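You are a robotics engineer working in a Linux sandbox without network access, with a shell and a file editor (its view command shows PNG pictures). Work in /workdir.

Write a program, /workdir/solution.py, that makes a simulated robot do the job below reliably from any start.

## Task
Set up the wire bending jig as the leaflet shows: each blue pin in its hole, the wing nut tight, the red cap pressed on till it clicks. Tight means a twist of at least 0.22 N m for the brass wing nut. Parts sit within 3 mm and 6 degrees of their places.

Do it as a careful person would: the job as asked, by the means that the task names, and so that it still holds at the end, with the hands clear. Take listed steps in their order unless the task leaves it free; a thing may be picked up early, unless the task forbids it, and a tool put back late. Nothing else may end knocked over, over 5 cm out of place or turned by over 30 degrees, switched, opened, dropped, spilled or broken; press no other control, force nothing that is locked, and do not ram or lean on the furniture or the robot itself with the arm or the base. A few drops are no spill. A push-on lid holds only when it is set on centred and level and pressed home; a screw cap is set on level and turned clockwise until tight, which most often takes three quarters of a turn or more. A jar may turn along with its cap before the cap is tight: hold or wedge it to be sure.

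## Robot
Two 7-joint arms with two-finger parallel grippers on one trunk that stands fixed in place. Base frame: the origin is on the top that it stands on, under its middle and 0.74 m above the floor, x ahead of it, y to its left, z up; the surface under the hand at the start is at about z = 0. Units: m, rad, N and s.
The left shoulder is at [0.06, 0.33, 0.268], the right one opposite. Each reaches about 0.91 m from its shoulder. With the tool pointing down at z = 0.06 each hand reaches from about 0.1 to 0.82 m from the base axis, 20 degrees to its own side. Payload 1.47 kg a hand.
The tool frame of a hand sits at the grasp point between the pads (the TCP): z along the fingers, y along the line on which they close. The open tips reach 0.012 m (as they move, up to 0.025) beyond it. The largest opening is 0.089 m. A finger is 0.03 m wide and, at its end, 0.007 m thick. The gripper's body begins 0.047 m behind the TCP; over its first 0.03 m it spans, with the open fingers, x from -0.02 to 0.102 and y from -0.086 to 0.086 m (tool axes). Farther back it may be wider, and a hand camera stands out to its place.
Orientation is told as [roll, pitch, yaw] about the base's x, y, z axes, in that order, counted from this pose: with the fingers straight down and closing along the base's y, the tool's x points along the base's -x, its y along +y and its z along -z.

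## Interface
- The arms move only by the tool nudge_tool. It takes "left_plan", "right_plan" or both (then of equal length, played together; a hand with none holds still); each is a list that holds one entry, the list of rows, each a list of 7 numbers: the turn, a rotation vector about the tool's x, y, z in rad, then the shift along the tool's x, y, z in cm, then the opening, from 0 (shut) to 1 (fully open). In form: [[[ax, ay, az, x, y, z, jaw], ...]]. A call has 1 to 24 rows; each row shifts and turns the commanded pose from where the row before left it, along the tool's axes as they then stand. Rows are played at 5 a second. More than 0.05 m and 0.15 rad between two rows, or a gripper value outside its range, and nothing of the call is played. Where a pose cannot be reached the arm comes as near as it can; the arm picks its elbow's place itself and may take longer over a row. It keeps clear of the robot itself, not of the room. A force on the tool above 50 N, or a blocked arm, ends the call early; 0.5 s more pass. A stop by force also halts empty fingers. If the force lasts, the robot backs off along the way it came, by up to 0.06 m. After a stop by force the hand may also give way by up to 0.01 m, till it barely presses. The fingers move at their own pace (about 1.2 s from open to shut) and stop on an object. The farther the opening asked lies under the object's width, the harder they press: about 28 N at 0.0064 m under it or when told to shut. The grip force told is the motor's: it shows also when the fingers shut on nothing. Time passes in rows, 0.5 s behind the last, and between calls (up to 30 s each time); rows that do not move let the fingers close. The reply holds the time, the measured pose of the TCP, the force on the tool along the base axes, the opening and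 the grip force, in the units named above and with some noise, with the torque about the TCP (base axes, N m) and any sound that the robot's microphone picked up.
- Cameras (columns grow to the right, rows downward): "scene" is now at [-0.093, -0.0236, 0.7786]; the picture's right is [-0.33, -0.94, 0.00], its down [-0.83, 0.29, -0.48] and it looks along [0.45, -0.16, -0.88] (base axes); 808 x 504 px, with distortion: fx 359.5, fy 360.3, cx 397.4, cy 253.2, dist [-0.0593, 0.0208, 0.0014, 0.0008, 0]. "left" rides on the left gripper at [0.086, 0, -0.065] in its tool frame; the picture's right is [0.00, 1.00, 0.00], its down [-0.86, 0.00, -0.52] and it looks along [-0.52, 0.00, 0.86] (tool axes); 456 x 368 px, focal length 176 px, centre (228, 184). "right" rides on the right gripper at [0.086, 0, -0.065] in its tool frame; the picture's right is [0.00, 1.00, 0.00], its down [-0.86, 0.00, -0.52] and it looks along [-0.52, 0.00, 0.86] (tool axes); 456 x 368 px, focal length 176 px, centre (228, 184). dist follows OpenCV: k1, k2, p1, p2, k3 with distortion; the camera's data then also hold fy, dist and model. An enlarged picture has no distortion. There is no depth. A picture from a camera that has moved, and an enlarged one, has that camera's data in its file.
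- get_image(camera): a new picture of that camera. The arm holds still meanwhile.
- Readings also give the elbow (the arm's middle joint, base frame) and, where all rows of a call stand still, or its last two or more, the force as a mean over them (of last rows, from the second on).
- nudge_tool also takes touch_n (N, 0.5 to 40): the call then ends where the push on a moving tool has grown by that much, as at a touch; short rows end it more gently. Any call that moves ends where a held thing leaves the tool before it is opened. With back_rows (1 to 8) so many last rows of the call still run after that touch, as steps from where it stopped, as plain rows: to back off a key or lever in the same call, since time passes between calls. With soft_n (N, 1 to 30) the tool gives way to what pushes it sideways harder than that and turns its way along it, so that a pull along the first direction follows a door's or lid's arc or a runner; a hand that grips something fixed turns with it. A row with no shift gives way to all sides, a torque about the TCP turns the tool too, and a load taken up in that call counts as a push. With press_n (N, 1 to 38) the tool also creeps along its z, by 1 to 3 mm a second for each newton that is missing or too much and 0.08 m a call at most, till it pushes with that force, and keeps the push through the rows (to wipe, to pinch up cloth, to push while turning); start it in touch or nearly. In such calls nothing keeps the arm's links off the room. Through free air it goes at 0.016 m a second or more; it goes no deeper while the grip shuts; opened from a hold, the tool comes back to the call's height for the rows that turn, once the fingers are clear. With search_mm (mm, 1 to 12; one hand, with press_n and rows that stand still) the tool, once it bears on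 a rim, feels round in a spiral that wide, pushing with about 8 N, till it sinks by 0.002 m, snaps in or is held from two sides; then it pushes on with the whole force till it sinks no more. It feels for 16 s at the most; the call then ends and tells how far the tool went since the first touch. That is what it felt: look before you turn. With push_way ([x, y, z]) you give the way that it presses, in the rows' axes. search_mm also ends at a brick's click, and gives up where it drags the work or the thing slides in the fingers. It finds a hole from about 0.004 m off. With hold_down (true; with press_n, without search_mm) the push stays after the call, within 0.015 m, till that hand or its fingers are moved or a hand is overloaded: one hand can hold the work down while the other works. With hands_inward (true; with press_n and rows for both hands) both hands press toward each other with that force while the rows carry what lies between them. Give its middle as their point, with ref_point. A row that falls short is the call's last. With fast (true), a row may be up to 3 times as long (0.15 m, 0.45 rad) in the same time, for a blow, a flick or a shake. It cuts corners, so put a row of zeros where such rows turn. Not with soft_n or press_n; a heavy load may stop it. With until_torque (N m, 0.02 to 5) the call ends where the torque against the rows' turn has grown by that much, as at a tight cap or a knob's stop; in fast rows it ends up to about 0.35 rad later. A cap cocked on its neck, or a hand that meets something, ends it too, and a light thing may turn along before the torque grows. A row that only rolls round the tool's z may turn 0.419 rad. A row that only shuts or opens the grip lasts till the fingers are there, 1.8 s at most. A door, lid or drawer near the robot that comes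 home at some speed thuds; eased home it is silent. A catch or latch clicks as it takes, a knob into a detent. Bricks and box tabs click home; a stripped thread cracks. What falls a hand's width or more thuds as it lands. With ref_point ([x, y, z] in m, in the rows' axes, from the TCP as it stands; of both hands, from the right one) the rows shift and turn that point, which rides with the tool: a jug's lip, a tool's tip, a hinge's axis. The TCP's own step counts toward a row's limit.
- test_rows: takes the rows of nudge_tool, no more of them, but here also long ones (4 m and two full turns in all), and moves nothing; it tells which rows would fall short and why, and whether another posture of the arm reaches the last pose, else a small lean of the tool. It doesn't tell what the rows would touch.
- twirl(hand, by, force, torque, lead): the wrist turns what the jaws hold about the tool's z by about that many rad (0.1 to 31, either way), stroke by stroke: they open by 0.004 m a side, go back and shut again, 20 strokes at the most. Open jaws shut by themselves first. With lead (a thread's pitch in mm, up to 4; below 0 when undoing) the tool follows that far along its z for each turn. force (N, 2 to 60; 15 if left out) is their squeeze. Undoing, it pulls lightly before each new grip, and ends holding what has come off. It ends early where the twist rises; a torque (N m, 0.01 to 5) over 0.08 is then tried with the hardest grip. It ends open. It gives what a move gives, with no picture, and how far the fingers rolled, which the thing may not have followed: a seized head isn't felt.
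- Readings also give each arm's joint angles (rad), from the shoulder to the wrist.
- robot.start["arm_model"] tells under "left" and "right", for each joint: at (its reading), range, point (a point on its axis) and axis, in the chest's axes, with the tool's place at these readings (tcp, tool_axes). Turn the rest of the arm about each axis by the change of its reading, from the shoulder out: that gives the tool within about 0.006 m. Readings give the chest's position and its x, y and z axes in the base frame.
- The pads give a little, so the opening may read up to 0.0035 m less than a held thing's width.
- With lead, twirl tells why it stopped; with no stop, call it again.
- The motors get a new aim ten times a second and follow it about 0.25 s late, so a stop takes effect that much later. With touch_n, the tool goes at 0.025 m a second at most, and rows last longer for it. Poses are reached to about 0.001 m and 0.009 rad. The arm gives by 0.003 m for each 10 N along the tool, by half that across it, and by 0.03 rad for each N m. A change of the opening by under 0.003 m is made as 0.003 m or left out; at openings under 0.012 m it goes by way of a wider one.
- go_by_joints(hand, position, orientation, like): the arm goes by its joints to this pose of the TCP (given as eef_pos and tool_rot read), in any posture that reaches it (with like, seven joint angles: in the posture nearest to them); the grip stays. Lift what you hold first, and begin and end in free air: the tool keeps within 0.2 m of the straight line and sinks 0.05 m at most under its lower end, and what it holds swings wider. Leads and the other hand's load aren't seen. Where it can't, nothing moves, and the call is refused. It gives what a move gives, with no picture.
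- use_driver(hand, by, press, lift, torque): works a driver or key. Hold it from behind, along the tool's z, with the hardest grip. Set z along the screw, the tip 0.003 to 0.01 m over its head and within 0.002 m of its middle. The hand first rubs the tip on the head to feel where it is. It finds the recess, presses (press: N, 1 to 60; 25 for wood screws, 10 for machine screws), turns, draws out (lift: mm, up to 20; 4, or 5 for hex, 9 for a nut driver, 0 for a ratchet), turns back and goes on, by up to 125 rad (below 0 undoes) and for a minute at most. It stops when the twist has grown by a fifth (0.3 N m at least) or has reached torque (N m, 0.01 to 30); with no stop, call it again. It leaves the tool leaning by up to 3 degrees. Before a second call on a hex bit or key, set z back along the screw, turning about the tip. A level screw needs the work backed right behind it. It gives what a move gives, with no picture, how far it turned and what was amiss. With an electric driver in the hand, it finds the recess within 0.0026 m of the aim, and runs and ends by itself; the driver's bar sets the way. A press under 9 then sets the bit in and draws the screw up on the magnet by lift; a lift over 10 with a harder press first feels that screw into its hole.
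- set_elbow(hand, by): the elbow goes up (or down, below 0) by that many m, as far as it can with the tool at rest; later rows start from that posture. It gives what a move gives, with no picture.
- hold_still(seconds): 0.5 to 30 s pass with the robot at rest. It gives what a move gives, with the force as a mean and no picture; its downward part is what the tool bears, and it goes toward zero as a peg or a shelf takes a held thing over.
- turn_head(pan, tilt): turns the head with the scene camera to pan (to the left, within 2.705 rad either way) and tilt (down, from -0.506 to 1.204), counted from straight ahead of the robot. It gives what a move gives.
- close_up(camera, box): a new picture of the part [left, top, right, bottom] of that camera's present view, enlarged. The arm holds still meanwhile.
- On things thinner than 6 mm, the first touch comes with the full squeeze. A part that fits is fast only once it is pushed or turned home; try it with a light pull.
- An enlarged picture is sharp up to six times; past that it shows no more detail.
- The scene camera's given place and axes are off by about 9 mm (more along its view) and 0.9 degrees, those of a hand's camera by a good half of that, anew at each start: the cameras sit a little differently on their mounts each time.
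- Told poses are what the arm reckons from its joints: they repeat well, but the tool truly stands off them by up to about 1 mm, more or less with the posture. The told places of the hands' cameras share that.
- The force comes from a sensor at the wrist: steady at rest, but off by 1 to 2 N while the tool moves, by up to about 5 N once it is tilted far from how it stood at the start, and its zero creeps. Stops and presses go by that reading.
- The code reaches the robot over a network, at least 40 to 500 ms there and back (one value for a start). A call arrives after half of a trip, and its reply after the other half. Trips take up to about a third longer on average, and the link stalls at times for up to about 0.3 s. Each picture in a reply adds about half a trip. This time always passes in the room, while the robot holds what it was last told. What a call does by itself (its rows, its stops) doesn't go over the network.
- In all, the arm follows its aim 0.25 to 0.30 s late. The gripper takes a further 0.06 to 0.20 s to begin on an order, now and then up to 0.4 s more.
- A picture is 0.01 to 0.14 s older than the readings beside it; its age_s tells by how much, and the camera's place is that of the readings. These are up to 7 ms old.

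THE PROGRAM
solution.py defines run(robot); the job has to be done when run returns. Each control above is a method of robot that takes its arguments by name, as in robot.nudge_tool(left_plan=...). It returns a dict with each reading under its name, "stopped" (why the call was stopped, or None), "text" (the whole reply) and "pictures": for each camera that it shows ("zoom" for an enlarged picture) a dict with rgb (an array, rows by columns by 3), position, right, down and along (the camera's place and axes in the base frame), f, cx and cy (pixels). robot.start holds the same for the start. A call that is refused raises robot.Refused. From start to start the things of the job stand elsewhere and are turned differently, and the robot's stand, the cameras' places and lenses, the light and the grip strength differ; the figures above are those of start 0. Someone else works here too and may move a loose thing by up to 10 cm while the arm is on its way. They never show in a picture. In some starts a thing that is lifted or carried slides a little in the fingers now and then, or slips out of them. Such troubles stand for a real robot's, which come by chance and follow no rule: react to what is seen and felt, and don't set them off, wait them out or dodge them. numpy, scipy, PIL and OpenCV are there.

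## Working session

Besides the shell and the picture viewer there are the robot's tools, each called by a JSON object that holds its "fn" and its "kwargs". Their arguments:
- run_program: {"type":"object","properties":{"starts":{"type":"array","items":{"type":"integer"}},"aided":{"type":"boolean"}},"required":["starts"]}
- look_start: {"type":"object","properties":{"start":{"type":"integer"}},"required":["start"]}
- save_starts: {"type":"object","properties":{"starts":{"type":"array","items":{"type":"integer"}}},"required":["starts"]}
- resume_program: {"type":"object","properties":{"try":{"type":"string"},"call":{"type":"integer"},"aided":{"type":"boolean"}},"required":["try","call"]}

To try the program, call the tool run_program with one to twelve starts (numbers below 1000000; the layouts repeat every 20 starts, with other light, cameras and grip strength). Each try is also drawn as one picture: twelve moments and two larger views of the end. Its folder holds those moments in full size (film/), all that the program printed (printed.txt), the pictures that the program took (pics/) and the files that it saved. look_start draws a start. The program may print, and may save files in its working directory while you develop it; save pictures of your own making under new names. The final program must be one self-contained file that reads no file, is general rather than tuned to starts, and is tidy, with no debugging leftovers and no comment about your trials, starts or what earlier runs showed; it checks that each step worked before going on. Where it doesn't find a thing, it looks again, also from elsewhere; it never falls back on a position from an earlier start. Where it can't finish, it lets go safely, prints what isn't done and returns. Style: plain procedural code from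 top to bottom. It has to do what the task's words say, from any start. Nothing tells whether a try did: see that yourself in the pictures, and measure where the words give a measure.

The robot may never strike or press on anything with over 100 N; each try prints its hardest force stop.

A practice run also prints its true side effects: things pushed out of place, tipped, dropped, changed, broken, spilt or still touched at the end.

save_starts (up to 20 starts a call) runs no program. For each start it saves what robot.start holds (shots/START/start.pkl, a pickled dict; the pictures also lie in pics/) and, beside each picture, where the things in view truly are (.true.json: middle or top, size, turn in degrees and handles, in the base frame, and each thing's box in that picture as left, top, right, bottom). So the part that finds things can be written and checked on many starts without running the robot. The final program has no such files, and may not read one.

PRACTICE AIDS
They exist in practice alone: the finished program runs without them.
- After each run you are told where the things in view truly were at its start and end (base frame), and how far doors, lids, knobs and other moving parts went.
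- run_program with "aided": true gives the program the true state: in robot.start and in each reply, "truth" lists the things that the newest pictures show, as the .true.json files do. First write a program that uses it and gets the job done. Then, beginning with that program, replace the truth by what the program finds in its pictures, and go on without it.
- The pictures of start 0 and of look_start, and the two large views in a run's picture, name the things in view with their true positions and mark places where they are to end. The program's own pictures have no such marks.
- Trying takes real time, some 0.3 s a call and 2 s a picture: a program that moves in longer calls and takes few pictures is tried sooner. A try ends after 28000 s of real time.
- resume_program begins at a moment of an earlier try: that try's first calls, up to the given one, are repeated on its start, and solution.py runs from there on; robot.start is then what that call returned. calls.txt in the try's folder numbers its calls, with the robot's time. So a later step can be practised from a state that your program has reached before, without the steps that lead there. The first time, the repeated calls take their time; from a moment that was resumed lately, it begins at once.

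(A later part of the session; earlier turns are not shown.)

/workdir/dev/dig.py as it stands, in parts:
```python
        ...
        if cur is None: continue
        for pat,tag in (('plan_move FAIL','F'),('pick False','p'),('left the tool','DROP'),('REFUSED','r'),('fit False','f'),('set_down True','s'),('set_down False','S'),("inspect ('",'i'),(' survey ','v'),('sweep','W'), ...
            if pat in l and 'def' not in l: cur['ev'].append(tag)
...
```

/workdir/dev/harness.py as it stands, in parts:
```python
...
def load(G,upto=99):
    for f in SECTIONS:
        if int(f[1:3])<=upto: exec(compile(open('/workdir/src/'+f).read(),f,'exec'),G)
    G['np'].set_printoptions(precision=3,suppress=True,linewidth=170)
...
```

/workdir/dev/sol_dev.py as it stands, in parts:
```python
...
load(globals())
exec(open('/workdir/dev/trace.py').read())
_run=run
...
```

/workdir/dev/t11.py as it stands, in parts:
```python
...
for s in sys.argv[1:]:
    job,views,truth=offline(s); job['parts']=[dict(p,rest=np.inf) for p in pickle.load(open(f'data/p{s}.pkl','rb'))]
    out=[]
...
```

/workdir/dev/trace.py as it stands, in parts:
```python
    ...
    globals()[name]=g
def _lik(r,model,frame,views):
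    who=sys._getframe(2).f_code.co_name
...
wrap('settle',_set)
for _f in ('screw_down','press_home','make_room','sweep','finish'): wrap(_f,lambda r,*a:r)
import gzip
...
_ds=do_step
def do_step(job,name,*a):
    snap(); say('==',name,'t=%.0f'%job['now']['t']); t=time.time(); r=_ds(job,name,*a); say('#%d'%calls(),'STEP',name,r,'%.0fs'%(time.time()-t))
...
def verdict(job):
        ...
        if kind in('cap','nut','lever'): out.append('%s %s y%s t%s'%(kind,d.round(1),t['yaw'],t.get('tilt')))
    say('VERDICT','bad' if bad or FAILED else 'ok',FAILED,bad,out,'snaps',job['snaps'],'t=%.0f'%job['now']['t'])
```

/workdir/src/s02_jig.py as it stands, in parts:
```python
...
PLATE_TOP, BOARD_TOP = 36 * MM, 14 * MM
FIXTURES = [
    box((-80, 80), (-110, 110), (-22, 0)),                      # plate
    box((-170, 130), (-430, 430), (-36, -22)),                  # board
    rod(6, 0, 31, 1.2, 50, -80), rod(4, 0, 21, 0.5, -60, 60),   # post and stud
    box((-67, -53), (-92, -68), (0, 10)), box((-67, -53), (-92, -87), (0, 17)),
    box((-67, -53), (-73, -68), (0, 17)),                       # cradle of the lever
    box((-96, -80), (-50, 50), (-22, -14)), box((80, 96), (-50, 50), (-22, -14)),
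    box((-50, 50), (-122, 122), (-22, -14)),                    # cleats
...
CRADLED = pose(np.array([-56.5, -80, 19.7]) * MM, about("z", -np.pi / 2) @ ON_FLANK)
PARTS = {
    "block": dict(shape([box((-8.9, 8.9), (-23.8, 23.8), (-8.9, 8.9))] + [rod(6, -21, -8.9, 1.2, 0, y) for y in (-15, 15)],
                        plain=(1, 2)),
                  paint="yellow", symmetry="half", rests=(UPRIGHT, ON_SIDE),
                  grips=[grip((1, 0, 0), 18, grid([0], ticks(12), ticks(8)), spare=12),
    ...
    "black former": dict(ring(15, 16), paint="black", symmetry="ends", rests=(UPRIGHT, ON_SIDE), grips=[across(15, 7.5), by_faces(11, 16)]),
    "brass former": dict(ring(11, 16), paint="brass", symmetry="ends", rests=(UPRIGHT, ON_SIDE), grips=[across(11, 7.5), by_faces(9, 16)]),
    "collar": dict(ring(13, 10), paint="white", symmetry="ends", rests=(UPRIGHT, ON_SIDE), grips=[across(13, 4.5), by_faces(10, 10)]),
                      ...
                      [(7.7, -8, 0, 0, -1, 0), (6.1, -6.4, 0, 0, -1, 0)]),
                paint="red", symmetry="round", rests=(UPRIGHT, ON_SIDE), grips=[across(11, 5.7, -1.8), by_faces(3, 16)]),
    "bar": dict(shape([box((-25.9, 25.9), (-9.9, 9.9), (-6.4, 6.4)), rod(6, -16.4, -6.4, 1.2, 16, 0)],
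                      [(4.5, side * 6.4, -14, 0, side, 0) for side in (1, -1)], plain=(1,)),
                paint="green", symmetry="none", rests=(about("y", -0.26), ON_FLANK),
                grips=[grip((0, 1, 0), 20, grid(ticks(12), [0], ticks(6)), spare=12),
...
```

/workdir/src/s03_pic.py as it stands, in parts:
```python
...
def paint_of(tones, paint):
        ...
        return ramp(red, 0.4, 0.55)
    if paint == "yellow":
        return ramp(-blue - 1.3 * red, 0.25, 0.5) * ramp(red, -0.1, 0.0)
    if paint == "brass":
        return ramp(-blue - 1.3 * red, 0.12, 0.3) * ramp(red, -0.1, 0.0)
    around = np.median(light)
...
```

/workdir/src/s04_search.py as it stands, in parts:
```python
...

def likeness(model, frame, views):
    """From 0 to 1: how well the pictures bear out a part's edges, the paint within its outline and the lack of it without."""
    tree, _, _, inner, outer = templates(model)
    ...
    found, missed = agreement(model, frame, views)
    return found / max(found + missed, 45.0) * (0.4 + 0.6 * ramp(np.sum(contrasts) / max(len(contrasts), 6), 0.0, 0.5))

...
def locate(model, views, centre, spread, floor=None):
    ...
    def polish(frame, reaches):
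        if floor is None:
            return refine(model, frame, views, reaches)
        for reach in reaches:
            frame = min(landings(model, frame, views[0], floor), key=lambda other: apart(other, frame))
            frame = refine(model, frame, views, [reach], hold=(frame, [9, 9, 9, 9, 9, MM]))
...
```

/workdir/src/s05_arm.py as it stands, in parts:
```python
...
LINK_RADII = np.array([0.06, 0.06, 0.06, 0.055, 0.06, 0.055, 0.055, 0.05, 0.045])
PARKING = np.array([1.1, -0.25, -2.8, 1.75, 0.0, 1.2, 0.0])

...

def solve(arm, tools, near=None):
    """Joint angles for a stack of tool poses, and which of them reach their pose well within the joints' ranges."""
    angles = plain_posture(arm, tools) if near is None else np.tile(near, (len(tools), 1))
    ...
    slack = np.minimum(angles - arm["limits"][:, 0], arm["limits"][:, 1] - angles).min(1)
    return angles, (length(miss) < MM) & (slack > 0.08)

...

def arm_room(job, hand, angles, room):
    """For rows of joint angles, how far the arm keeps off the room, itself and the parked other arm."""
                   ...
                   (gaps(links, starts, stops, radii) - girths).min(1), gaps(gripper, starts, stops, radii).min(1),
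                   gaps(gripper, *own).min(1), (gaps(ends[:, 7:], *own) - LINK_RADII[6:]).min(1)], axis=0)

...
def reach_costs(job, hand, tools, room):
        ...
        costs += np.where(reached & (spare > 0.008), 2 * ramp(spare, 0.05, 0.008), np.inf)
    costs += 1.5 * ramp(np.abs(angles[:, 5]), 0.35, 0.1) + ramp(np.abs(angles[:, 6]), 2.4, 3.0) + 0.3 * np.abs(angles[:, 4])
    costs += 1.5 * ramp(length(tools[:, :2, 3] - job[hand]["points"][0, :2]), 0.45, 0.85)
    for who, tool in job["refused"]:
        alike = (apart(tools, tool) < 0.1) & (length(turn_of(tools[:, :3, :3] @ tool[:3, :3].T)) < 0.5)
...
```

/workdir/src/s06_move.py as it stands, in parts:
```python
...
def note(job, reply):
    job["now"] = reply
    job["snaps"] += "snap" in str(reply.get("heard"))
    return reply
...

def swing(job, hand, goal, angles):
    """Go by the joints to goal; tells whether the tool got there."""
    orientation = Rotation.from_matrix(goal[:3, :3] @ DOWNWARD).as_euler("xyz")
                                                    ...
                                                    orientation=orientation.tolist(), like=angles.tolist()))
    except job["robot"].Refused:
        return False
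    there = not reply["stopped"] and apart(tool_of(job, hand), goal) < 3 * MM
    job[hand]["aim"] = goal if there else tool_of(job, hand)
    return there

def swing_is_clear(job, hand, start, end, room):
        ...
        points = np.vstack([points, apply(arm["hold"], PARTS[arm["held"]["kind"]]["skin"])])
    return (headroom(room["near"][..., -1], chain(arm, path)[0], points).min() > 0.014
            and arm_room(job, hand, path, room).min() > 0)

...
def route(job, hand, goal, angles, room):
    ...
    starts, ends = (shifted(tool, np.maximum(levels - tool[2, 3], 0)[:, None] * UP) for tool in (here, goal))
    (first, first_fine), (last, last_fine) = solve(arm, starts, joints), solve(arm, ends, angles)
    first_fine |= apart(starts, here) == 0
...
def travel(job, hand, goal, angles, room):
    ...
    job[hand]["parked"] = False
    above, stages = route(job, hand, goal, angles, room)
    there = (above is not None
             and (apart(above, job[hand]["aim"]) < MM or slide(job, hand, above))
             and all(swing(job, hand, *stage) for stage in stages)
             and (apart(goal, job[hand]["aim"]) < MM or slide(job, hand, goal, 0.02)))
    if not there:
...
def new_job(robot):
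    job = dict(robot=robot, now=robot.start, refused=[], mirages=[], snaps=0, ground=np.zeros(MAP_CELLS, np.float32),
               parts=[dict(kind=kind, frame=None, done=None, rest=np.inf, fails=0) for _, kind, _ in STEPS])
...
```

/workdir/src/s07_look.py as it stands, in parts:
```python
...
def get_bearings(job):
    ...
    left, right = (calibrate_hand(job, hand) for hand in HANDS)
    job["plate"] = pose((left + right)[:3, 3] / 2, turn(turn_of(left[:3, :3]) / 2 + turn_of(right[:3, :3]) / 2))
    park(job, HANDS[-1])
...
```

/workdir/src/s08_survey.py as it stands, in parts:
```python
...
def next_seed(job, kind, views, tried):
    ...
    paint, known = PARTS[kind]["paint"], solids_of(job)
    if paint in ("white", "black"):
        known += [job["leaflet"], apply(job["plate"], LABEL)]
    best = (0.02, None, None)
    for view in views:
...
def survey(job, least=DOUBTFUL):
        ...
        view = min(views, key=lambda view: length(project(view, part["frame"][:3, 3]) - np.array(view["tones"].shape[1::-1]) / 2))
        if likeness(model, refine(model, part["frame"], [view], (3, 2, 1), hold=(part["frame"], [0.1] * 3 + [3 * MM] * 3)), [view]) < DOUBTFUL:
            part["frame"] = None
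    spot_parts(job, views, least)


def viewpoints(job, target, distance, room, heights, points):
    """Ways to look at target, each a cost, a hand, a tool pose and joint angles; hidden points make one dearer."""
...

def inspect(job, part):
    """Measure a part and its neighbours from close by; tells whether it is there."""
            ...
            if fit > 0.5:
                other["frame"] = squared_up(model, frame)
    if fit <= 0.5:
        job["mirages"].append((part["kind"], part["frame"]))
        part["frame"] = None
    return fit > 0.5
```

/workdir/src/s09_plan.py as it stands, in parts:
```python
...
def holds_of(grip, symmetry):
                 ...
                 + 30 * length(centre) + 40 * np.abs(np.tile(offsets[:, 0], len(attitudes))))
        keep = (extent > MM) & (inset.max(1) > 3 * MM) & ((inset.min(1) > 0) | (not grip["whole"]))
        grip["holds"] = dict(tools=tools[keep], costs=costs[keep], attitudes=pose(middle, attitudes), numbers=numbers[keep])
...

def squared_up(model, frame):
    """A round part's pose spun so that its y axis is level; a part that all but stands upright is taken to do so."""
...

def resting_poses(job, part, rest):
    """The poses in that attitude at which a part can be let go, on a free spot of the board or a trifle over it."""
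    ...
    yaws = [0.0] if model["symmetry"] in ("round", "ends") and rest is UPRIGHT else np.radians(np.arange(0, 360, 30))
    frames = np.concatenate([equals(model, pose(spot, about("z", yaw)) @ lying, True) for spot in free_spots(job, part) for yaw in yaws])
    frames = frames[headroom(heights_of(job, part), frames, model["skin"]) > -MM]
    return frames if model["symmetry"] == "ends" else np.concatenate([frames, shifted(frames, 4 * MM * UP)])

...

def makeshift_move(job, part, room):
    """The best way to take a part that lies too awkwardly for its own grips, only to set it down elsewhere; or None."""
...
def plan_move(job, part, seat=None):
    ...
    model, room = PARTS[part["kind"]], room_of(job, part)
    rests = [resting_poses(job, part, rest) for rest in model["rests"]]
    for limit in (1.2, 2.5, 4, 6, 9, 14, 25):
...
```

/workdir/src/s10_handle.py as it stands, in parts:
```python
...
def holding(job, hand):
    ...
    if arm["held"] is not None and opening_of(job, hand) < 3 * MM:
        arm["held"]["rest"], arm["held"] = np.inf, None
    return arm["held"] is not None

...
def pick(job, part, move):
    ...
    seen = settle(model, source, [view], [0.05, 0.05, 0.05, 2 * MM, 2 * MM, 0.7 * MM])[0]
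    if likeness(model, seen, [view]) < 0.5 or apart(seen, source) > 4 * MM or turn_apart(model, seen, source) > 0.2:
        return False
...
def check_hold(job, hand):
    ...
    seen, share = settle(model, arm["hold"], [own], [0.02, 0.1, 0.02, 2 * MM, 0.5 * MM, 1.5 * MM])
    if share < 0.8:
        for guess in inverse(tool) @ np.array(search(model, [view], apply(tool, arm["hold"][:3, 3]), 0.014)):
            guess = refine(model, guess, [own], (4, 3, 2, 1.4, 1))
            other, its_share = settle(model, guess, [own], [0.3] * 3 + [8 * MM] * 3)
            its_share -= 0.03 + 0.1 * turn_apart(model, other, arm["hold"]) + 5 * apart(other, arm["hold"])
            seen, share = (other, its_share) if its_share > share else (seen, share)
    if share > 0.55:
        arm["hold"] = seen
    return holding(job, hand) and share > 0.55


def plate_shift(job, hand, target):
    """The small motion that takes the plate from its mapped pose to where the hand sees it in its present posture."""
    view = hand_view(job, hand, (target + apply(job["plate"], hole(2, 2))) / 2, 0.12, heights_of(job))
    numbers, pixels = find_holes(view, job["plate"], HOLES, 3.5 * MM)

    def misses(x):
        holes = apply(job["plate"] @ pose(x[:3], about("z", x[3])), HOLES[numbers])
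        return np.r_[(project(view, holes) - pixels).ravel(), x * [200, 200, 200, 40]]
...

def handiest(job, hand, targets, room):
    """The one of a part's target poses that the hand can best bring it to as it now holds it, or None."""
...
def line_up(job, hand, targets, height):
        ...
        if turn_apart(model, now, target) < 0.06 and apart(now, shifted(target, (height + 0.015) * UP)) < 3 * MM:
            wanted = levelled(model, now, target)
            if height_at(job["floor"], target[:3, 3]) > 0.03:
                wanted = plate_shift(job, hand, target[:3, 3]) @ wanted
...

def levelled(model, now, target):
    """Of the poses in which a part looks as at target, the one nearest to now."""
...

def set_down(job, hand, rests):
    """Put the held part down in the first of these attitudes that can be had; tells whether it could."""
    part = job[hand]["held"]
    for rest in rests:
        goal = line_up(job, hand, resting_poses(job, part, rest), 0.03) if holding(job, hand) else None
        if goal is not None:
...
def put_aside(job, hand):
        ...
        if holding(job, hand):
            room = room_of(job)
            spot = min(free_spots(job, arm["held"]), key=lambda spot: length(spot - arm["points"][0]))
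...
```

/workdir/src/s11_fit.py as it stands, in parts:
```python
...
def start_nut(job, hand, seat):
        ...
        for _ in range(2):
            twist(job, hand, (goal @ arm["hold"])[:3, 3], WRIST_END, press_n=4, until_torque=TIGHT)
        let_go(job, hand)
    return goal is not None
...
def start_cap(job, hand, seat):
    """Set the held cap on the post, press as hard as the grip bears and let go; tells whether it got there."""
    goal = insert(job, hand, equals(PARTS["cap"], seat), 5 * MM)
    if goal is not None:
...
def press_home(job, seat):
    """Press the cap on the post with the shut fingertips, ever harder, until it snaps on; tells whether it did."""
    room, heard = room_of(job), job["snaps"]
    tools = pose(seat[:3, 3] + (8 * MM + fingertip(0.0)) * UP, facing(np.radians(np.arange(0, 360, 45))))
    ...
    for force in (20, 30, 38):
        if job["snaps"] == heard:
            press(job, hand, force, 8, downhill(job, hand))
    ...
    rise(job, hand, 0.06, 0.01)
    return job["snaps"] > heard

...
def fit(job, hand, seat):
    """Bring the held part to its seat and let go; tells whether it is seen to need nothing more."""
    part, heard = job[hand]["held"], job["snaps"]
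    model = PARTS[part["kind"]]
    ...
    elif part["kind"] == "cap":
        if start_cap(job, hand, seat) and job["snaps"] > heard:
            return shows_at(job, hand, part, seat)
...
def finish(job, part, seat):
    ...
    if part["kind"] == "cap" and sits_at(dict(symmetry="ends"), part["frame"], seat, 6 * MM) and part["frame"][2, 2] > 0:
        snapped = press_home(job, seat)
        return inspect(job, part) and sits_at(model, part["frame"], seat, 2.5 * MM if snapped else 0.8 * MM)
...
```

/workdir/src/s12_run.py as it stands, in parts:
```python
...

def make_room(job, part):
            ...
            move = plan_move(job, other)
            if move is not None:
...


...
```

View /workdir/pics/m.png

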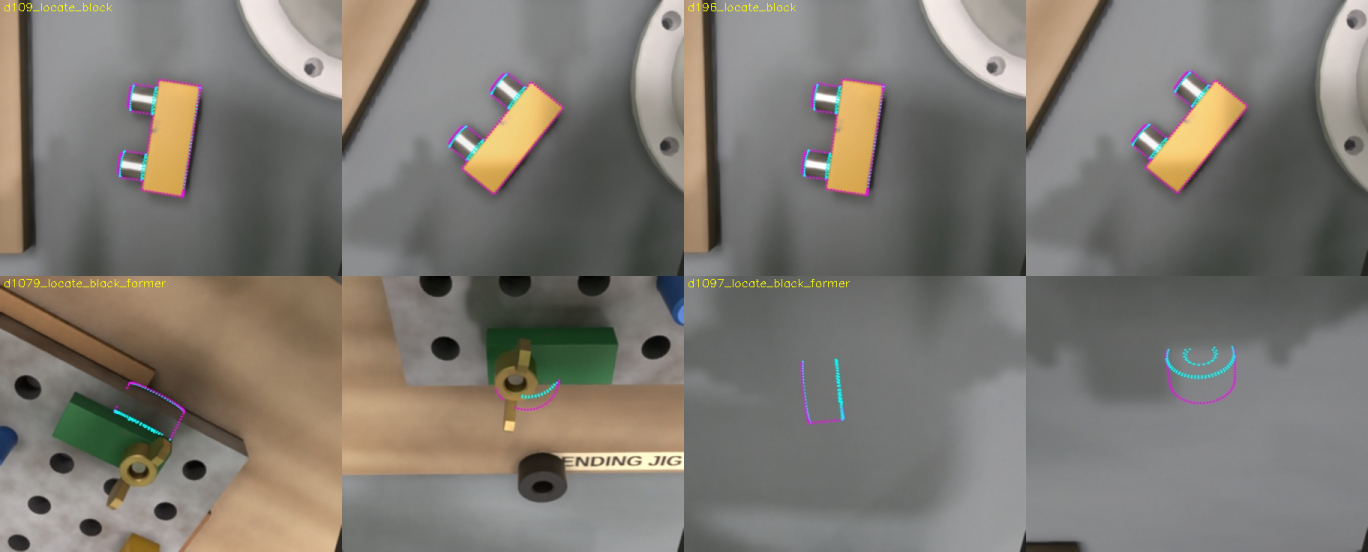

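```bash
cd /workdir; cat > dev/t24.py <<'E'
exec(open('/workdir/dev/rv.py').read())
import re
# tones of the painted parts over hand views of run 024 (at pick time)
out={}
for d in sorted(glob.glob('/workdir/runs/024_*')):
    run=os.path.basename(d); log=log_of(run); job=snap_of(run,0)
    for i,(n,k,r) in enumerate(log):
        if n=='close_up' and k['camera']!='scene' and i>60 and i<500 and r.get('truth'):
            v=view_at(job,log,i+1)
            for t in r['truth']:
                kind=NAME.get(t['name'])
                if kind in('block','bar','brass former','cap','pin','nut'):
                    c=np.array(t['centre'])+([0,0,0] if kind!='brass former' else [0.009,0,0.004])
                    p=project(v,c)
                    if in_frame(v,p,20) and unblocked(v,c[None])[0]:
                        out.setdefault((kind,run[-2:]),[]).append(np.r_[sample(v['tones'],p[None,None])[0,0],sample(paint_map(v,PARTS[kind]['paint']),p[None,None])[0,0],sample(v['colours'],p[None,None])[0,0].max()-10])
for kind in('block','bar','cap','brass former'):
    print(kind,' '.join('%s:%.2f'%(k[1],(np.array(a)[:,3]>0.5).mean()) for k,a in out.items() if k[0]==kind))
a=np.array(out[('block','48')]); print(a[a[:,3]<0.5][::5][:8].round(2)); print(a[a[:,3]>0.5][::5][:4].round(2))
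log=log_of('024_start48'); job=snap_of('024_start48',0); v=view_at(job,log,109); print('wood',v['tones'][5:30,5:30].mean((0,1)), 'table',v['tones'][300:330,200:230].mean((0,1)),job['left']['balance'])
E
python dev/t24.py
```

```text
block 40:1.00 41:1.00 42:0.88 43:0.91 44:1.00 45:0.89 46:1.00 47:1.00 48:0.51 49:1.00
bar 40:1.00 41:0.76 42:0.79 43:0.76 44:0.82 45:0.85 46:0.91 47:0.65 48:0.94 49:0.82
cap 40:1.00 44:1.00 45:1.00 46:1.00 47:1.00 48:1.00 49:1.00
brass former 40:1.00 41:0.80 42:0.33 43:0.83 44:0.75 45:1.00 48:0.00
[[  5.     0.19  -0.58   0.32 200.37]
 [  5.34   0.1   -0.43   0.22 254.83]
 [  5.13   0.19  -0.49   0.   223.49]
 [  5.32   0.1   -0.47   0.36 254.51]]
[[  4.21   0.2   -1.06   1.   103.39]
 [  4.24   0.21  -0.98   1.   103.24]
 [  4.05   0.2   -1.28   1.    93.33]
 [  4.77   0.23  -1.22   1.   201.69]]
wood [ 5.092  0.154 -0.183] table [ 4.696 -0.046  0.013] [ 0.027 -0.033]
```

```bash
cd /workdir; cp -r src data/src_before_026; python - <<'E'
def sub(f,a,b):
    p='/workdir/src/'+f; s=open(p).read(); assert s.count(a)==1,(f,a,s.count(a)); open(p,'w').write(s.replace(a,b))
# twins, paints
sub('s02_jig.py','paint="yellow", symmetry="half", rests=(UPRIGHT, ON_SIDE),','paint="yellow", symmetry="half", rests=(UPRIGHT, ON_SIDE), twins=about("y", np.pi / 2 * np.arange(1, 4)),')
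sub('s02_jig.py','paint="green", symmetry="none", rests=(about("y", -0.26), ON_FLANK),','paint="green", symmetry="none", rests=(about("y", -0.26), ON_FLANK), twins=turn(np.pi * np.eye(3)),')
sub('s02_jig.py','paint="red", symmetry="round", rests=(UPRIGHT, ON_SIDE), grips=[across(11, 5.7, -1.8), by_faces(3, 16)]),','paint="red", symmetry="round", rests=(UPRIGHT, ON_SIDE), twins=about("x", [np.pi]),\n                grips=[across(11, 5.7, -1.8), by_faces(3, 16)]),')
s=open('/workdir/src/s02_jig.py').read().replace('paint="brass"','paint="yellow"'); open('/workdir/src/s02_jig.py','w').write(s)
sub('s02_jig.py','''PARTS = {
''','''# Each part's attitudes for resting are listed best first; its twins are the turns that leave its outline much the same.
PARTS = {
''')
sub('s02_jig.py','''    box((-67, -53), (-92, -68), (0, 10)), box((-67, -53), (-92, -87), (0, 17)),
    box((-67, -53), (-73, -68), (0, 17)),                       # cradle of the lever
''','''    *CRADLE,
''')
sub('s02_jig.py','''FIXTURES = [
''','''CRADLE = [box((-67, -53), (-92, -68), (0, 10)), box((-67, -53), (-92, -87), (0, 17)), box((-67, -53), (-73, -68), (0, 17))]
FIXTURES = [
''')
sub('s03_pic.py','''    if paint == "yellow":
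        return ramp(-blue - 1.3 * red, 0.25, 0.5) * ramp(red, -0.1, 0.0)
    if paint == "brass":
''','''    if paint == "yellow":
''')
sub('s04_search.py','''def likeness(model, frame, views):
    """From 0 to 1: how well the pictures bear out a part's edges, the paint within its outline and the lack of it without."""''',
'''def likeness(model, frame, views, by_paint):
    """From 0 to 1: how well the pictures bear out a part's edges and, for that share, its paint ending at its outline."""''')
sub('s04_search.py','''(0.4 + 0.6 * ramp(np.sum(contrasts) / max(len(contrasts), 6), 0.0, 0.5))''','''(1 - by_paint * ramp(np.sum(contrasts) / max(len(contrasts), 6), 0.5, 0.0))''')
sub('s04_search.py','''    if floor is None:
        best = settle(model, best, views, [1.0] * 3 + [0.02] * 3)[0]
    return best, likeness(model, best, views)''','''    if floor is None:
        best = max([best] + [polish(best @ pose(axes=twin), (2, 1.4, 1, 0.7, 0.5)) for twin in model.get("twins", ())], key=merit)
        best = settle(model, best, views, [1.0] * 3 + [0.02] * 3)[0]
    return best, likeness(model, best, views, 0.35 if floor is None else 0.6)''')
sub('s08_survey.py','''[0.1] * 3 + [3 * MM] * 3)), [view]) < DOUBTFUL:''','''[0.1] * 3 + [3 * MM] * 3)), [view], 0.6) < DOUBTFUL:''')
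sub('s10_handle.py','likeness(model, seen, [view]) < 0.5','likeness(model, seen, [view], 0.35) < 0.5')
# arm
sub('s05_arm.py','''def solve(arm, tools, near=None):
    """Joint angles for a stack of tool poses, and which of them reach their pose well within the joints' ranges."""''','''def solve(arm, tools, near=None, spare=0.08):
    """Joint angles for a stack of tool poses, and which of them reach their pose with that much of the joints' ranges to spare."""''')
sub('s05_arm.py','(slack > 0.08)','(slack > spare)')
sub('s05_arm.py','''def arm_room(job, hand, angles, room):''','''def foot_room(job, tools):
    """How far each tool pose keeps off the arms' feet, where the robot reckons with its fingers wide open."""
    spare = np.full(len(tools), 0.1)
    for hand in HANDS:
        foot = job[hand]["points"][0, :2]
        near = length(tools[:, :2, 3] - foot) < 0.3
        placed = apply(tools[near], OPEN_HAND)
        spare[near] = (length(placed[..., :2] - foot) - np.interp(placed[..., 2], (0.08, 0.12), (0.074, 0.064))).min(1)
    return spare


def arm_room(job, hand, angles, room):''')
sub('s05_arm.py','''(gaps(ends[:, 7:], *own) - LINK_RADII[6:]).min(1)], axis=0)''','''(gaps(ends[:, 7:], *own) - LINK_RADII[6:]).min(1), foot_room(job, tools)], axis=0)''')
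sub('s05_arm.py','''PARKING = ''','''OPEN_HAND = np.vstack([skin(np.vstack(finger_solids(WIDEST)), 12 * MM)] + [skin(np.array(solid), 20 * MM) for solid in BODY])
PARKING = ''')
sub('s05_arm.py','''+ 0.3 * np.abs(angles[:, 4])
''','''+ 0.3 * np.abs(angles[:, 4])
    costs += 2 * ramp(angles[:, 3], 2.98, 3.05)
''')
# moving
sub('s06_move.py','''    job["snaps"] += "snap" in str(reply.get("heard"))''','''    job["snapped"] |= "snap" in str(reply.get("heard"))''')
sub('s06_move.py','''snaps=0, ''','''snapped=False, stale=True, ''')
sub('s06_move.py','''def swing(job, hand, goal, angles):
    """Go by the joints to goal; tells whether the tool got there."""''','''def swing(job, hand, goal, angles, splits=2):
    """Go by the joints to goal, in halves if the whole is refused; tells whether the tool got there."""''')
sub('s06_move.py','''    except job["robot"].Refused:
        return False
''','''    except job["robot"].Refused:
        middle = (joints_of(job, hand) + angles) / 2
        halves = (chain(job[hand], middle[None])[0][0], middle), (goal, angles)
        return splits > 0 and all(swing(job, hand, *half, splits - 1) for half in halves)
''')
sub('s06_move.py','''    return (headroom(room["near"][..., -1], chain(arm, path)[0], points).min() > 0.014
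            and arm_room(job, hand, path, room).min() > 0)''','''    if headroom(room["near"][..., -1], chain(arm, path)[0], points).min() < 0.014:
        return False
    spare = arm_room(job, hand, path, room)
    return spare.min() > min(0.004, spare[0] - MM)''')
sub('s06_move.py','solve(arm, starts, joints), solve','solve(arm, starts, joints, 0.01), solve')
sub('s06_move.py','''    above, stages = route(job, hand, goal, angles, room)
''','''    above, stages = route(job, hand, goal, angles, room)
    if above is None and job[hand]["aim"][2, 3] < 0.2:
        rise(job, hand, 0.06)
        above, stages = route(job, hand, goal, angles, room)
''')
# survey
sub('s08_survey.py','''    if paint in ("white", "black"):
        known += [job["leaflet"], apply(job["plate"], LABEL)]
''','''    if paint in ("white", "black"):
        known += [job["leaflet"]] + [apply(job["plate"], solid) for solid in (CRADLE if paint == "black" else [LABEL])]
''')
sub('s08_survey.py','''    spot_parts(job, views, least)

''','''    spot_parts(job, views, least)
    job["stale"] = False

''')
sub('s08_survey.py','''                other["frame"] = squared_up(model, frame)
    if fit <= 0.5:
        job["mirages"].append((part["kind"], part["frame"]))
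        part["frame"] = None
    return fit > 0.5''','''                other["frame"] = squared_up(model, frame)
                gap = headroom(job["floor"], other["frame"], model["corners"])
                other["frame"][2, 3] -= gap * (abs(gap) < 1.5 * MM)
    if on_plate(job, part["frame"]):
        sight_plate(job, views)
    if fit <= 0.5:
        job["mirages"].append((part["kind"], part["frame"]))
        part["frame"], job["stale"] = None, True
    return fit > 0.5''')
sub('s08_survey.py','''def inspect(job, part):''','''def on_plate(job, frame):
    return height_at(job["floor"], frame[:3, 3]) > PLATE_TOP - MM > height_at(job["floor"], frame[:3, 3]) - 2 * MM


def sight_plate(job, views):
    """Note the plate's pose as a hand's camera sees it, if enough holes show; the plate has some play in its cleats."""
    def moved(x):
        return job["plate"] @ pose(x[:3], about("z", x[3]))

    def misses(x, sights):
        return np.concatenate([(project(view, apply(moved(x), HOLES[numbers])) - pixels).ravel() for view, numbers, pixels in sights]
                              + [x * [200, 200, 200, 40]])

    x = np.zeros(4)
    for reach in (5 * MM, 3 * MM):
        sights = [(view, *find_holes(view, moved(x), HOLES, reach)) for view in views]
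        if sum(len(numbers) for _, numbers, _ in sights) > 4:
            x = least_squares(misses, x, loss="soft_l1", f_scale=0.3, x_scale=MM, args=(sights,)).x
    job["sighted"] = moved(x)


def follow_plate(job):
    """If the plate was last seen well off its mapped pose, move it there with all that is fitted to it."""
    shift = shifted(job["sighted"], (PLATE_TOP - job["sighted"][2, 3]) * UP) @ inverse(job["plate"])
    holes = apply(job["plate"], HOLES)
    if length(apply(shift, holes) - holes).max() > 1.3 * MM:
        job["plate"] = shift @ job["plate"]
        for part in job["parts"]:
            part["frame"] = shift @ part["frame"] if part["done"] else part["frame"]


def inspect(job, part):''')
sub('s08_survey.py','''    return height_at(job["floor"], frame[:3, 3]) > PLATE_TOP - MM > height_at(job["floor"], frame[:3, 3]) - 2 * MM''','''    return (np.abs(apply(inverse(job["plate"]), frame[:3, 3])[:2]) < FIXTURES[0].max(0)[:2]).all()''')
sub('s07_look.py','''    job["plate"] = pose((left + right)''','''    job["plate"] = job["sighted"] = pose((left + right)''')
# plan
sub('s09_plan.py','(inset.max(1) > 3 * MM)','(inset.max(1) > 2.5 * MM)')
sub('s09_plan.py','''def resting_poses(job, part, rest):''','''def reachable_from_top(job, frames, room):
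    """For poses of a part on its side, whether a hand can lean over toward its top to take it and stand it up."""
    yaws = np.arctan2(frames[:, 1, 2], frames[:, 0, 2])
    leanings = [pose(frames[:, :3, 3], axes) @ pose(-0.022 * UP) for axes in (facing(yaws, 1.05), facing(yaws + np.pi, -0.52))]
    return np.min([reach_costs(job, hand, tools, room)[0] for hand in HANDS for tools in leanings], axis=0) < 2.5


def resting_poses(job, part, rest, room):''')
sub('s09_plan.py','''    frames = np.concatenate([equals(model, pose(spot, about("z", yaw)) @ lying, True) for spot in free_spots(job, part) for yaw in yaws])
    frames = frames[headroom(heights_of(job, part), frames, model["skin"]) > -MM]
''','''    frames = np.array([pose(spot, about("z", yaw)) @ lying for spot in free_spots(job, part) for yaw in yaws])
    handy = reachable_from_top(job, frames, room) & (abs(rest[2, 2]) < 0.1)
    frames = np.concatenate([equals(model, frame, True) for frame in (frames[handy] if handy.any() else frames)])
    frames = frames[headroom(room["bare"], frames, model["skin"]) > -MM]
''')
sub('s09_plan.py','[resting_poses(job, part, rest) for','[resting_poses(job, part, rest, room) for')
sub('s10_handle.py','resting_poses(job, part, rest), 0.03)','resting_poses(job, part, rest, room_of(job)), 0.03)')
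# handle
sub('s10_handle.py','''        arm["held"]["rest"], arm["held"] = np.inf, None
''','''        arm["held"]["rest"], arm["held"], job["stale"] = np.inf, None, True
''')
sub('s10_handle.py','''    if share < 0.8:
        for guess in inverse(tool) @ np.array(search(model, [view], apply(tool, arm["hold"][:3, 3]), 0.014)):
            guess = refine(model, guess, [own], (4, 3, 2, 1.4, 1))
            other, its_share = settle(model, guess, [own], [0.3] * 3 + [8 * MM] * 3)
            its_share -= 0.03 + 0.1 * turn_apart(model, other, arm["hold"]) + 5 * apart(other, arm["hold"])
            seen, share = (other, its_share) if its_share > share else (seen, share)
    if share > 0.55:
        arm["hold"] = seen
''','''    if share < 0.7:
        guesses = inverse(tool) @ np.array(search(model, [view], apply(tool, arm["hold"][:3, 3]), 0.014))
        fits = [settle(model, refine(model, guess, [own], (4, 3, 2, 1.4, 1)), [own], [0.3] * 3 + [8 * MM] * 3) for guess in guesses]
        seen, share = max(fits + [(seen, share)], key=lambda fit: fit[1] - 0.3 * turn_apart(model, fit[0], arm["hold"]) - 12 * apart(fit[0], arm["hold"]))
    if share > 0.55:
        arm["hold"] = nearest_equal(model, seen, arm["hold"])
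''')
s=open('/workdir/src/s10_handle.py').read()
a=s.index('def plate_shift'); b=s.index('def handiest')
s=s[:a]+'''def plate_shift(job, hand, target):
    """The small motion that takes the plate from its mapped pose to where the hand sees it in its present posture."""
    sight_plate(job, [hand_view(job, hand, (target + apply(job["plate"], hole(2, 2))) / 2, 0.12, heights_of(job))])
    return job["sighted"] @ inverse(job["plate"])


'''+s[b:]
a=s.index('def levelled'); b=s.index('def set_down')
s=s[:a]+s[b:]
s=s.replace('wanted = levelled(model, now, target)','wanted = nearest_equal(model, target, now)').replace('if height_at(job["floor"], target[:3, 3]) > 0.03:','if on_plate(job, target):')
open('/workdir/src/s10_handle.py','w').write(s)
sub('s09_plan.py','''def squared_up(model, frame):''','''def nearest_equal(model, frame, near):
    """Of the poses in which a part looks as at frame, the one that is turned least from near."""
    if model["symmetry"] in ("round", "ends"):
        axis = frame[:3, 2] * (-1 if model["symmetry"] == "ends" and frame[:3, 2] @ near[:3, 2] < 0 else 1)
        return pose(frame[:3, 3], turn(unit(np.cross(near[:3, 2], axis)) * angle_between(near[:3, 2], axis)) @ near[:3, :3])
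    return min(equals(model, frame), key=lambda other: length(turn_of(other[:3, :3] @ near[:3, :3].T)))


def squared_up(model, frame):''')
# fit
sub('s11_fit.py','''            twist(job, hand, (goal @ arm["hold"])[:3, 3], WRIST_END, press_n=4, until_torque=TIGHT)
''','''            stroke = np.clip(WRIST_END - winding(arm, joints_of(job, hand)), 0.1, WRIST_END)
            twist(job, hand, (goal @ arm["hold"])[:3, 3], stroke, press_n=4, until_torque=TIGHT)
''')
s=open('/workdir/src/s11_fit.py').read()
s=s.replace('room, heard = room_of(job), job["snaps"]','room = room_of(job)').replace('job["snaps"] == heard','not job["snapped"]').replace('return job["snaps"] > heard','return job["snapped"]')
s=s.replace('part, heard = job[hand]["held"], job["snaps"]','part = job[hand]["held"]').replace('and job["snaps"] > heard:','and job["snapped"]:')
s=s.replace('''    goal = insert(job, hand, equals(PARTS["cap"], seat), 5 * MM)''','''    job["snapped"] = False
    goal = insert(job, hand, equals(PARTS["cap"], seat), 5 * MM)''').replace('snapped = press_home(job, seat)','snapped = job["snapped"] or press_home(job, seat)')
open('/workdir/src/s11_fit.py','w').write(s)
# run
sub('s12_run.py','''def make_room(job, part):
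    """Move the nearest neighbour of a part that cannot be taken out of the way; tells whether there was one to move."""
    for other in sorted(loose_parts(job), key=lambda other: apart(other["frame"], part["frame"]))[1:3]:
        if apart(other["frame"], part["frame"]) < 0.07 and inspect(job, other):
            move = plan_move(job, other)
            if move is not None:
                shift_part(job, other, move)
                return True
    return False
''','''def move_away(job, part):
    """Take a part that is in the way to a free spot, if it can be had."""
    part["fails"], part["rest"] = part["fails"] + 1, np.inf
    move = plan_move(job, part) if inspect(job, part) else None
    if move is not None:
        shift_part(job, part, move)


def in_the_way(job, part):
    """The loose parts that lie on the plate at none of their seats, and the neighbours of a part that could not be taken."""
    def astray(other):
        seats = [job["plate"] @ place for _, kind, place in STEPS if kind == other["kind"]]
        return on_plate(job, other["frame"]) and apart(np.array(seats), other["frame"]).min() > 0.01

    def crowding(other):
        return part["fails"] > 1 and not on_plate(job, other["frame"]) and apart(other["frame"], part["frame"]) < 0.06

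    return [other for other in loose_parts(job) if other is not part and other["fails"] < 2 and (astray(other) or crowding(other))]
''')
s=open('/workdir/src/s12_run.py').read()
a=s.index('def do_step'); b=s.index('def open_steps')
s=s[:a]+'''def attempt(job, part, place):
    """Bring a part one move nearer to its place on the plate; tells whether it is there and needs nothing more."""
    if not inspect(job, part):
        return False
    follow_plate(job)
    seat = job["plate"] @ place
    done = finish(job, part, seat)
    if done is not None:
        return done
    move = plan_move(job, part, seat)
    if move is None:
        part["fails"], part["rest"] = part["fails"] + 2, np.inf
    elif move["rest"] is not None:
        shift_part(job, part, move)
    elif pick(job, part, move):
        return fit(job, move["hand"], seat)
    else:
        part["fails"] += 1
    return False


def do_step(job, name, kind, place):
    """Fit one part of that kind at its place on the plate; tells whether it is there."""
    searches, job["refused"] = 0, []
    for _ in range(20):
        if job["stale"] or not spares_of(job, kind):
            look_for(job, kind, searches % 3 > 0)
            searches += 1
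        if not spares_of(job, kind):
            continue
        part = min(spares_of(job, kind), key=lambda part: (apart(part["frame"], job["plate"] @ place) > 0.01, part["fails"],
                                                           not on_plate(job, part["frame"]), part["rest"], -abs(part["frame"][2, 2])))
        if in_the_way(job, part):
            move_away(job, in_the_way(job, part)[0])
        elif attempt(job, part, place):
            part["done"], part["frame"] = name, part["frame"] if kind == "nut" else job["plate"] @ place
            return True
    return False


'''+s[b:]
s=s.replace('''        survey(job)
        for _ in range(2):''','''        for _ in range(2):''')
open('/workdir/src/s12_run.py','w').write(s)
p='/workdir/dev/trace.py'; s=open(p).read()
s=s.replace("def _lik(r,model,frame,views):","def _lik(r,model,frame,views,*a):").replace("'make_room',","'move_away',").replace("job['snaps']","job['snapped']")
s+='''
wrap('follow_plate',lambda r,job:None)
_fp=follow_plate
def follow_plate(job):
    old=job['plate']; _fp(job)
    if job['plate'] is not old: say('#%d'%calls(),'FOLLOW',((job['plate']-old)[:3,3]/MM).round(1),'%.2f'%np.degrees(turn_of(job['plate'][:3,:3]@old[:3,:3].T)[2]))
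'''
open(p,'w').write(s)
p='/workdir/dev/dig.py'; s=open(p).read(); s=s.replace("('make_room True','m')","('move_away','m'),('FOLLOW','L'),('travel left failed','t'),('travel right failed','t')"); open(p,'w').write(s)
E
cat > dev/t25.py <<'E'
exec(open('/workdir/dev/rv.py').read())
rows=pickle.load(open('/workdir/data/rows.pkl','rb')); ok=np.array([r['ok'] for r in rows]); room=dict(wide=np.zeros(MAP_CELLS,np.float32)-1)
sp=np.array([arm_room(r['arms'],r['h'],r['j'][None],room)[0] for r in rows]); j4=np.array([r['j'][3] for r in rows]); print(len(OPEN_HAND))
for lo,hi in((-1,0),(0,.004),(.004,.008),(.008,.011),(.011,.015),(.015,.025),(.025,1)):
    m=(sp>lo)&(sp<=hi); print(lo,hi,m.sum(),'ok',ok[m].sum(),'| j4<3',(m&(j4<3)).sum(),ok[m&(j4<3)].sum())
E
python dev/t25.py
```

```text
648
-1 0 378 ok 30 | j4<3 277 24
0 0.004 62 ok 24 | j4<3 50 18
0.004 0.008 65 ok 46 | j4<3 46 35
0.008 0.011 35 ok 33 | j4<3 26 25
0.011 0.015 52 ok 52 | j4<3 43 43
0.015 0.025 146 ok 146 | j4<3 116 116
0.025 1 112 ok 112 | j4<3 92 92
```

```bash
cd /workdir; cat > dev/t26.py <<'E'
exec(open('/workdir/dev/rv.py').read())
for s in sys.argv[1:]:
    job,views,truth=offline(s); job['parts']=[dict(p,rest=np.inf) for p in pickle.load(open(f'data/p{s}.pkl','rb'))]
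    out=[]; t=time.time()
    for p in job['parts']:
        if p['frame'] is not None:
            m=PARTS[p['kind']]; p['frame']=squared_up(m,p['frame']); g=headroom(job['floor'],p['frame'],m['corners']); p['frame'][2,3]-=g*(abs(g)<3*MM)
    for p,(name,kind,place) in zip(job['parts'],STEPS):
        if p['frame'] is None: out.append(kind+' unseen'); p['frame']=job['plate']@place; continue
        m=PARTS[kind]; txt=[]
        for _ in range(5):
            mv=plan_move(job,p,job['plate']@place); txt.append(show(mv).replace(' rNone',''))
            if not mv or mv['rest'] is None or 'target' not in mv: break
            F=squared_up(m,mv['target']); g=headroom(job['floor'],F,m['corners']); F[2,3]-=g*(abs(g)<5*MM); p['frame']=F; p['rest']=mv['rest']
        if len(txt)>1+2*(kind=='nut') or not mv or mv['cost']>7 or mv['rest'] is not None: out.append(kind+': '+' > '.join(txt))
        p['frame']=job['plate']@place
    print(s,' | '.join(out),'%.0fs'%(time.time()-t),flush=True)
E
timeout 570 sh dev/both.sh dev/t26.py; cat /tmp/a.txt /tmp/b.txt | wc -l
```

```text
20 nut: r w12 c4.7(30,30) r2 11s
21 bar: r w56 c3.0(30,30) r2 | nut: r w24 c12.2(30,30) r2 18s
22 bar: r w52 c7.3(37,52) 14s
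23 block: l w20 c1.5(30,30) r2 18s
24 block: l w20 c1.4(30,30) r2 | nut: l w32 c2.4(0,0) r2 | pin: r w12 c6.1(3,45) r0 > r w12 c0.7(0,0) | black former: l w30 c1.6(30,30) r1 > l w30 c5.5(30,60) 18s
25 nut: r w40 c2.4(30,30) r2 | cap: r w22 c7.2(31,60) r1 > FAIL 17s
26 bar: l w52 c7.8(23,22) 11s
27  10s
28 block: l w48 c4.1(29,30) r1 > r w48 c6.3(38,52) | pin: r w12 c4.4(27,7) r1 > r w12 c5.8(30,60) r0 > r w12 c0.4(0,0) | pin unseen 17s
29 pin: l w12 c5.3(28,60) r0 > l w12 c0.5(0,0) 11s
30 pin: l w12 c1.9(5,0) r1 > l w12 c7.0(60,30) 17s
31  13s
32 nut: l w16 c1.5(0,0) r2 13s
33 pin: l w12 c3.6(20,0) r1 > l w12 c5.9(30,60) r0 > l w12 c0.4(0,0) 16s
34 nut: l w16 c3.6(0,0) r2 10s
35 bar: r w52 c9.4(46,45) | nut: r w20 c1.5(30,30) r2 | pin: r w12 c4.3(21,60) r0 > l w12 c0.8(0,0) 16s
36 nut: l w36 c4.8(15,15) r2 15s
37 pin: l w12 c2.9(13,7) r1 > l w12 c5.7(38,52) r0 > r w12 c0.6(0,8) | cap: r w22 c6.8(29,60) r1 > r w22 c8.1(60,30) 19s
38 nut: r w16 c0.9(30,30) r2 12s
39 bar: r w52 c5.7(58,30) r1 > l w52 c7.0(38,52) | nut: r w20 c2.7(30,30) r2 11s
20
```

```bash
cd /workdir; python - <<'E'
def sub(f,a,b):
    p='/workdir/src/'+f; s=open(p).read(); assert s.count(a)==1,(f,a,s.count(a)); open(p,'w').write(s.replace(a,b))
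sub('s09_plan.py','''    return np.min([reach_costs(job, hand, tools, room)[0] for hand in HANDS for tools in leanings], axis=0) < 2.5
''','''    points, needs = gripper_points(0.03)
    behind = points[:, 2] < -0.02
    return np.min([reach_costs(job, hand, tools, room)[0] + clearance_costs(room, tools, points[behind], needs[behind])
                   for hand in HANDS for tools in leanings], axis=0) < 3
''')
E
cat > dev/t27.py <<'E'
exec(open('/workdir/dev/rv.py').read())
# parts thrown at random places and attitudes, with the jig as far as it is built by then
rng=np.random.default_rng(int(sys.argv[1])); N=int(sys.argv[2]); kinds=sys.argv[3].split(',')
for n in range(N):
    s=rng.integers(20,40); job,views,truth=offline(s); job['parts']=[dict(p,rest=np.inf) for p in pickle.load(open(f'data/p{s}.pkl','rb'))]
    kind=kinds[n%len(kinds)]; k=[i for i,st in enumerate(STEPS) if st[1]==kind][-1]; m=PARTS[kind]; p=job['parts'][k]
    for q,st in zip(job['parts'][:k],STEPS): q['frame']=job['plate']@st[2]
    if p['frame'] is None: continue
    rests={'cap':[about('x',np.pi),ON_SIDE],'pin':[ON_SIDE],'block':[ON_SIDE,about('x',np.pi)],'bar':[ON_FLANK,about('x',np.pi),about('y',-0.26)],'nut':[about('y',0.35)@about('x',np.pi/2),about('x',np.pi)],'lever':[UPRIGHT,about('x',np.pi)]}.get(kind,[ON_SIDE,UPRIGHT])
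    r=rng.integers(len(rests)); H=heights_of(job,p)
    for _ in range(500):
        F=pose(p['frame'][:3,3]*[1,1,0]+np.r_[rng.uniform(-.08,.08,2),0],about('z',rng.uniform(0,6.3))@rests[r]); P=apply(F,m['skin']); h=height_at(H,P)
        if np.ptp(h)<1e-4 and h.max()<0.02 and min(length(F[:2,3]-job[a]['points'][0,:2]) for a in HANDS)>0.1: break
    else: continue
    F[2,3]-=headroom(H,F,m['corners']); p['frame']=squared_up(m,F); txt=[]; t=time.time()
    for _ in range(5):
        mv=plan_move(job,p,job['plate']@STEPS[k][2]); txt.append(show(mv).replace(' rNone',''))
        if not mv or mv['rest'] is None or 'target' not in mv: break
        G=squared_up(m,mv['target']); g=headroom(job['floor'],G,m['corners']); G[2,3]-=g*(abs(g)<5*MM); p['frame']=G; p['rest']=mv['rest']
    print('FAIL' if not mv else 'makeshift' if 'target' not in mv else 'ok',s,kind,r,F[:3,3].round(3),' > '.join(txt),'%.0fs'%(time.time()-t),flush=True)
E
export OMP_NUM_THREADS=1; (timeout 560 python dev/t27.py 1 50 cap,pin,block,bar,nut > /tmp/a.txt 2>&1 & timeout 560 python dev/t27.py 2 50 cap,pin,bar,collar,"black former","brass former",lever > /tmp/b.txt 2>&1; wait); cat /tmp/a.txt /tmp/b.txt | awk '{print $1,$3}' | sort | uniq -c | tr '\n' ';'; cat /tmp/a.txt /tmp/b.txt | grep -v "^ok\|^makeshift" | sed 's/  */ /g' | cut -c1-170 | head -30
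```

```text
      6 FAIL brass;      7 FAIL cap;      3 FAIL collar;      7 makeshift bar;      5 makeshift block;      5 makeshift lever;      4 makeshift nut;      4 makeshift pin;     10 ok bar;      7 ok black;      5 ok block;      1 ok brass;     11 ok cap;      4 ok collar;      2 ok lever;      6 ok nut;     13 ok pin;FAIL 21 cap 0 [ 0.342 -0.358 0.022] r w22 c5.9(0,30) r1 > FAIL 2s
FAIL 39 cap 1 [ 0.338 -0.219 0.025] r w22 c0.3(0,0) r1 > FAIL 5s
FAIL 35 cap 0 [ 0.308 -0.507 0.022] r w22 c4.6(0,23) r1 > FAIL 2s
FAIL 39 cap 0 [ 0.319 -0.177 0.022] r w22 c5.2(0,22) r1 > FAIL 4s
FAIL 21 cap 0 [ 0.332 -0.457 0.022] r w22 c4.7(0,22) r1 > FAIL 2s
FAIL 36 cap 0 [ 0.319 -0.235 0.022] r w22 c5.9(0,30) r1 > FAIL 3s
FAIL 39 brass former 0 [0.197 0.362 0.011] l w16 c2.2(30,0) r1 > FAIL 3s
FAIL 38 collar 0 [ 0.177 -0.399 0.013] r w26 c1.9(30,30) r1 > FAIL 4s
FAIL 31 brass former 0 [0.201 0.301 0.011] l w16 c3.1(30,0) r1 > FAIL 6s
FAIL 29 cap 0 [ 0.354 -0.171 0.022] r w22 c5.0(0,22) r1 > FAIL 3s
FAIL 30 brass former 0 [0.198 0.144 0.011] l w16 c2.4(15,0) r1 > FAIL 6s
FAIL 33 collar 0 [ 0.378 -0.198 0.027] r w26 c0.8(0,0) r1 > FAIL 5s
FAIL 39 brass former 0 [0.155 0.228 0.011] r w22 c3.1(15,15) r1 > FAIL 5s
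FAIL 39 collar 0 [ 0.38 -0.324 0.027] r w26 c0.8(0,0) r1 > FAIL 6s
FAIL 37 brass former 0 [0.253 0.218 0.025] r w22 c0.5(0,0) r1 > FAIL 6s
FAIL 31 brass former 0 [0.324 0.322 0.025] l w22 c0.0(0,0) r1 > FAIL 5s
```

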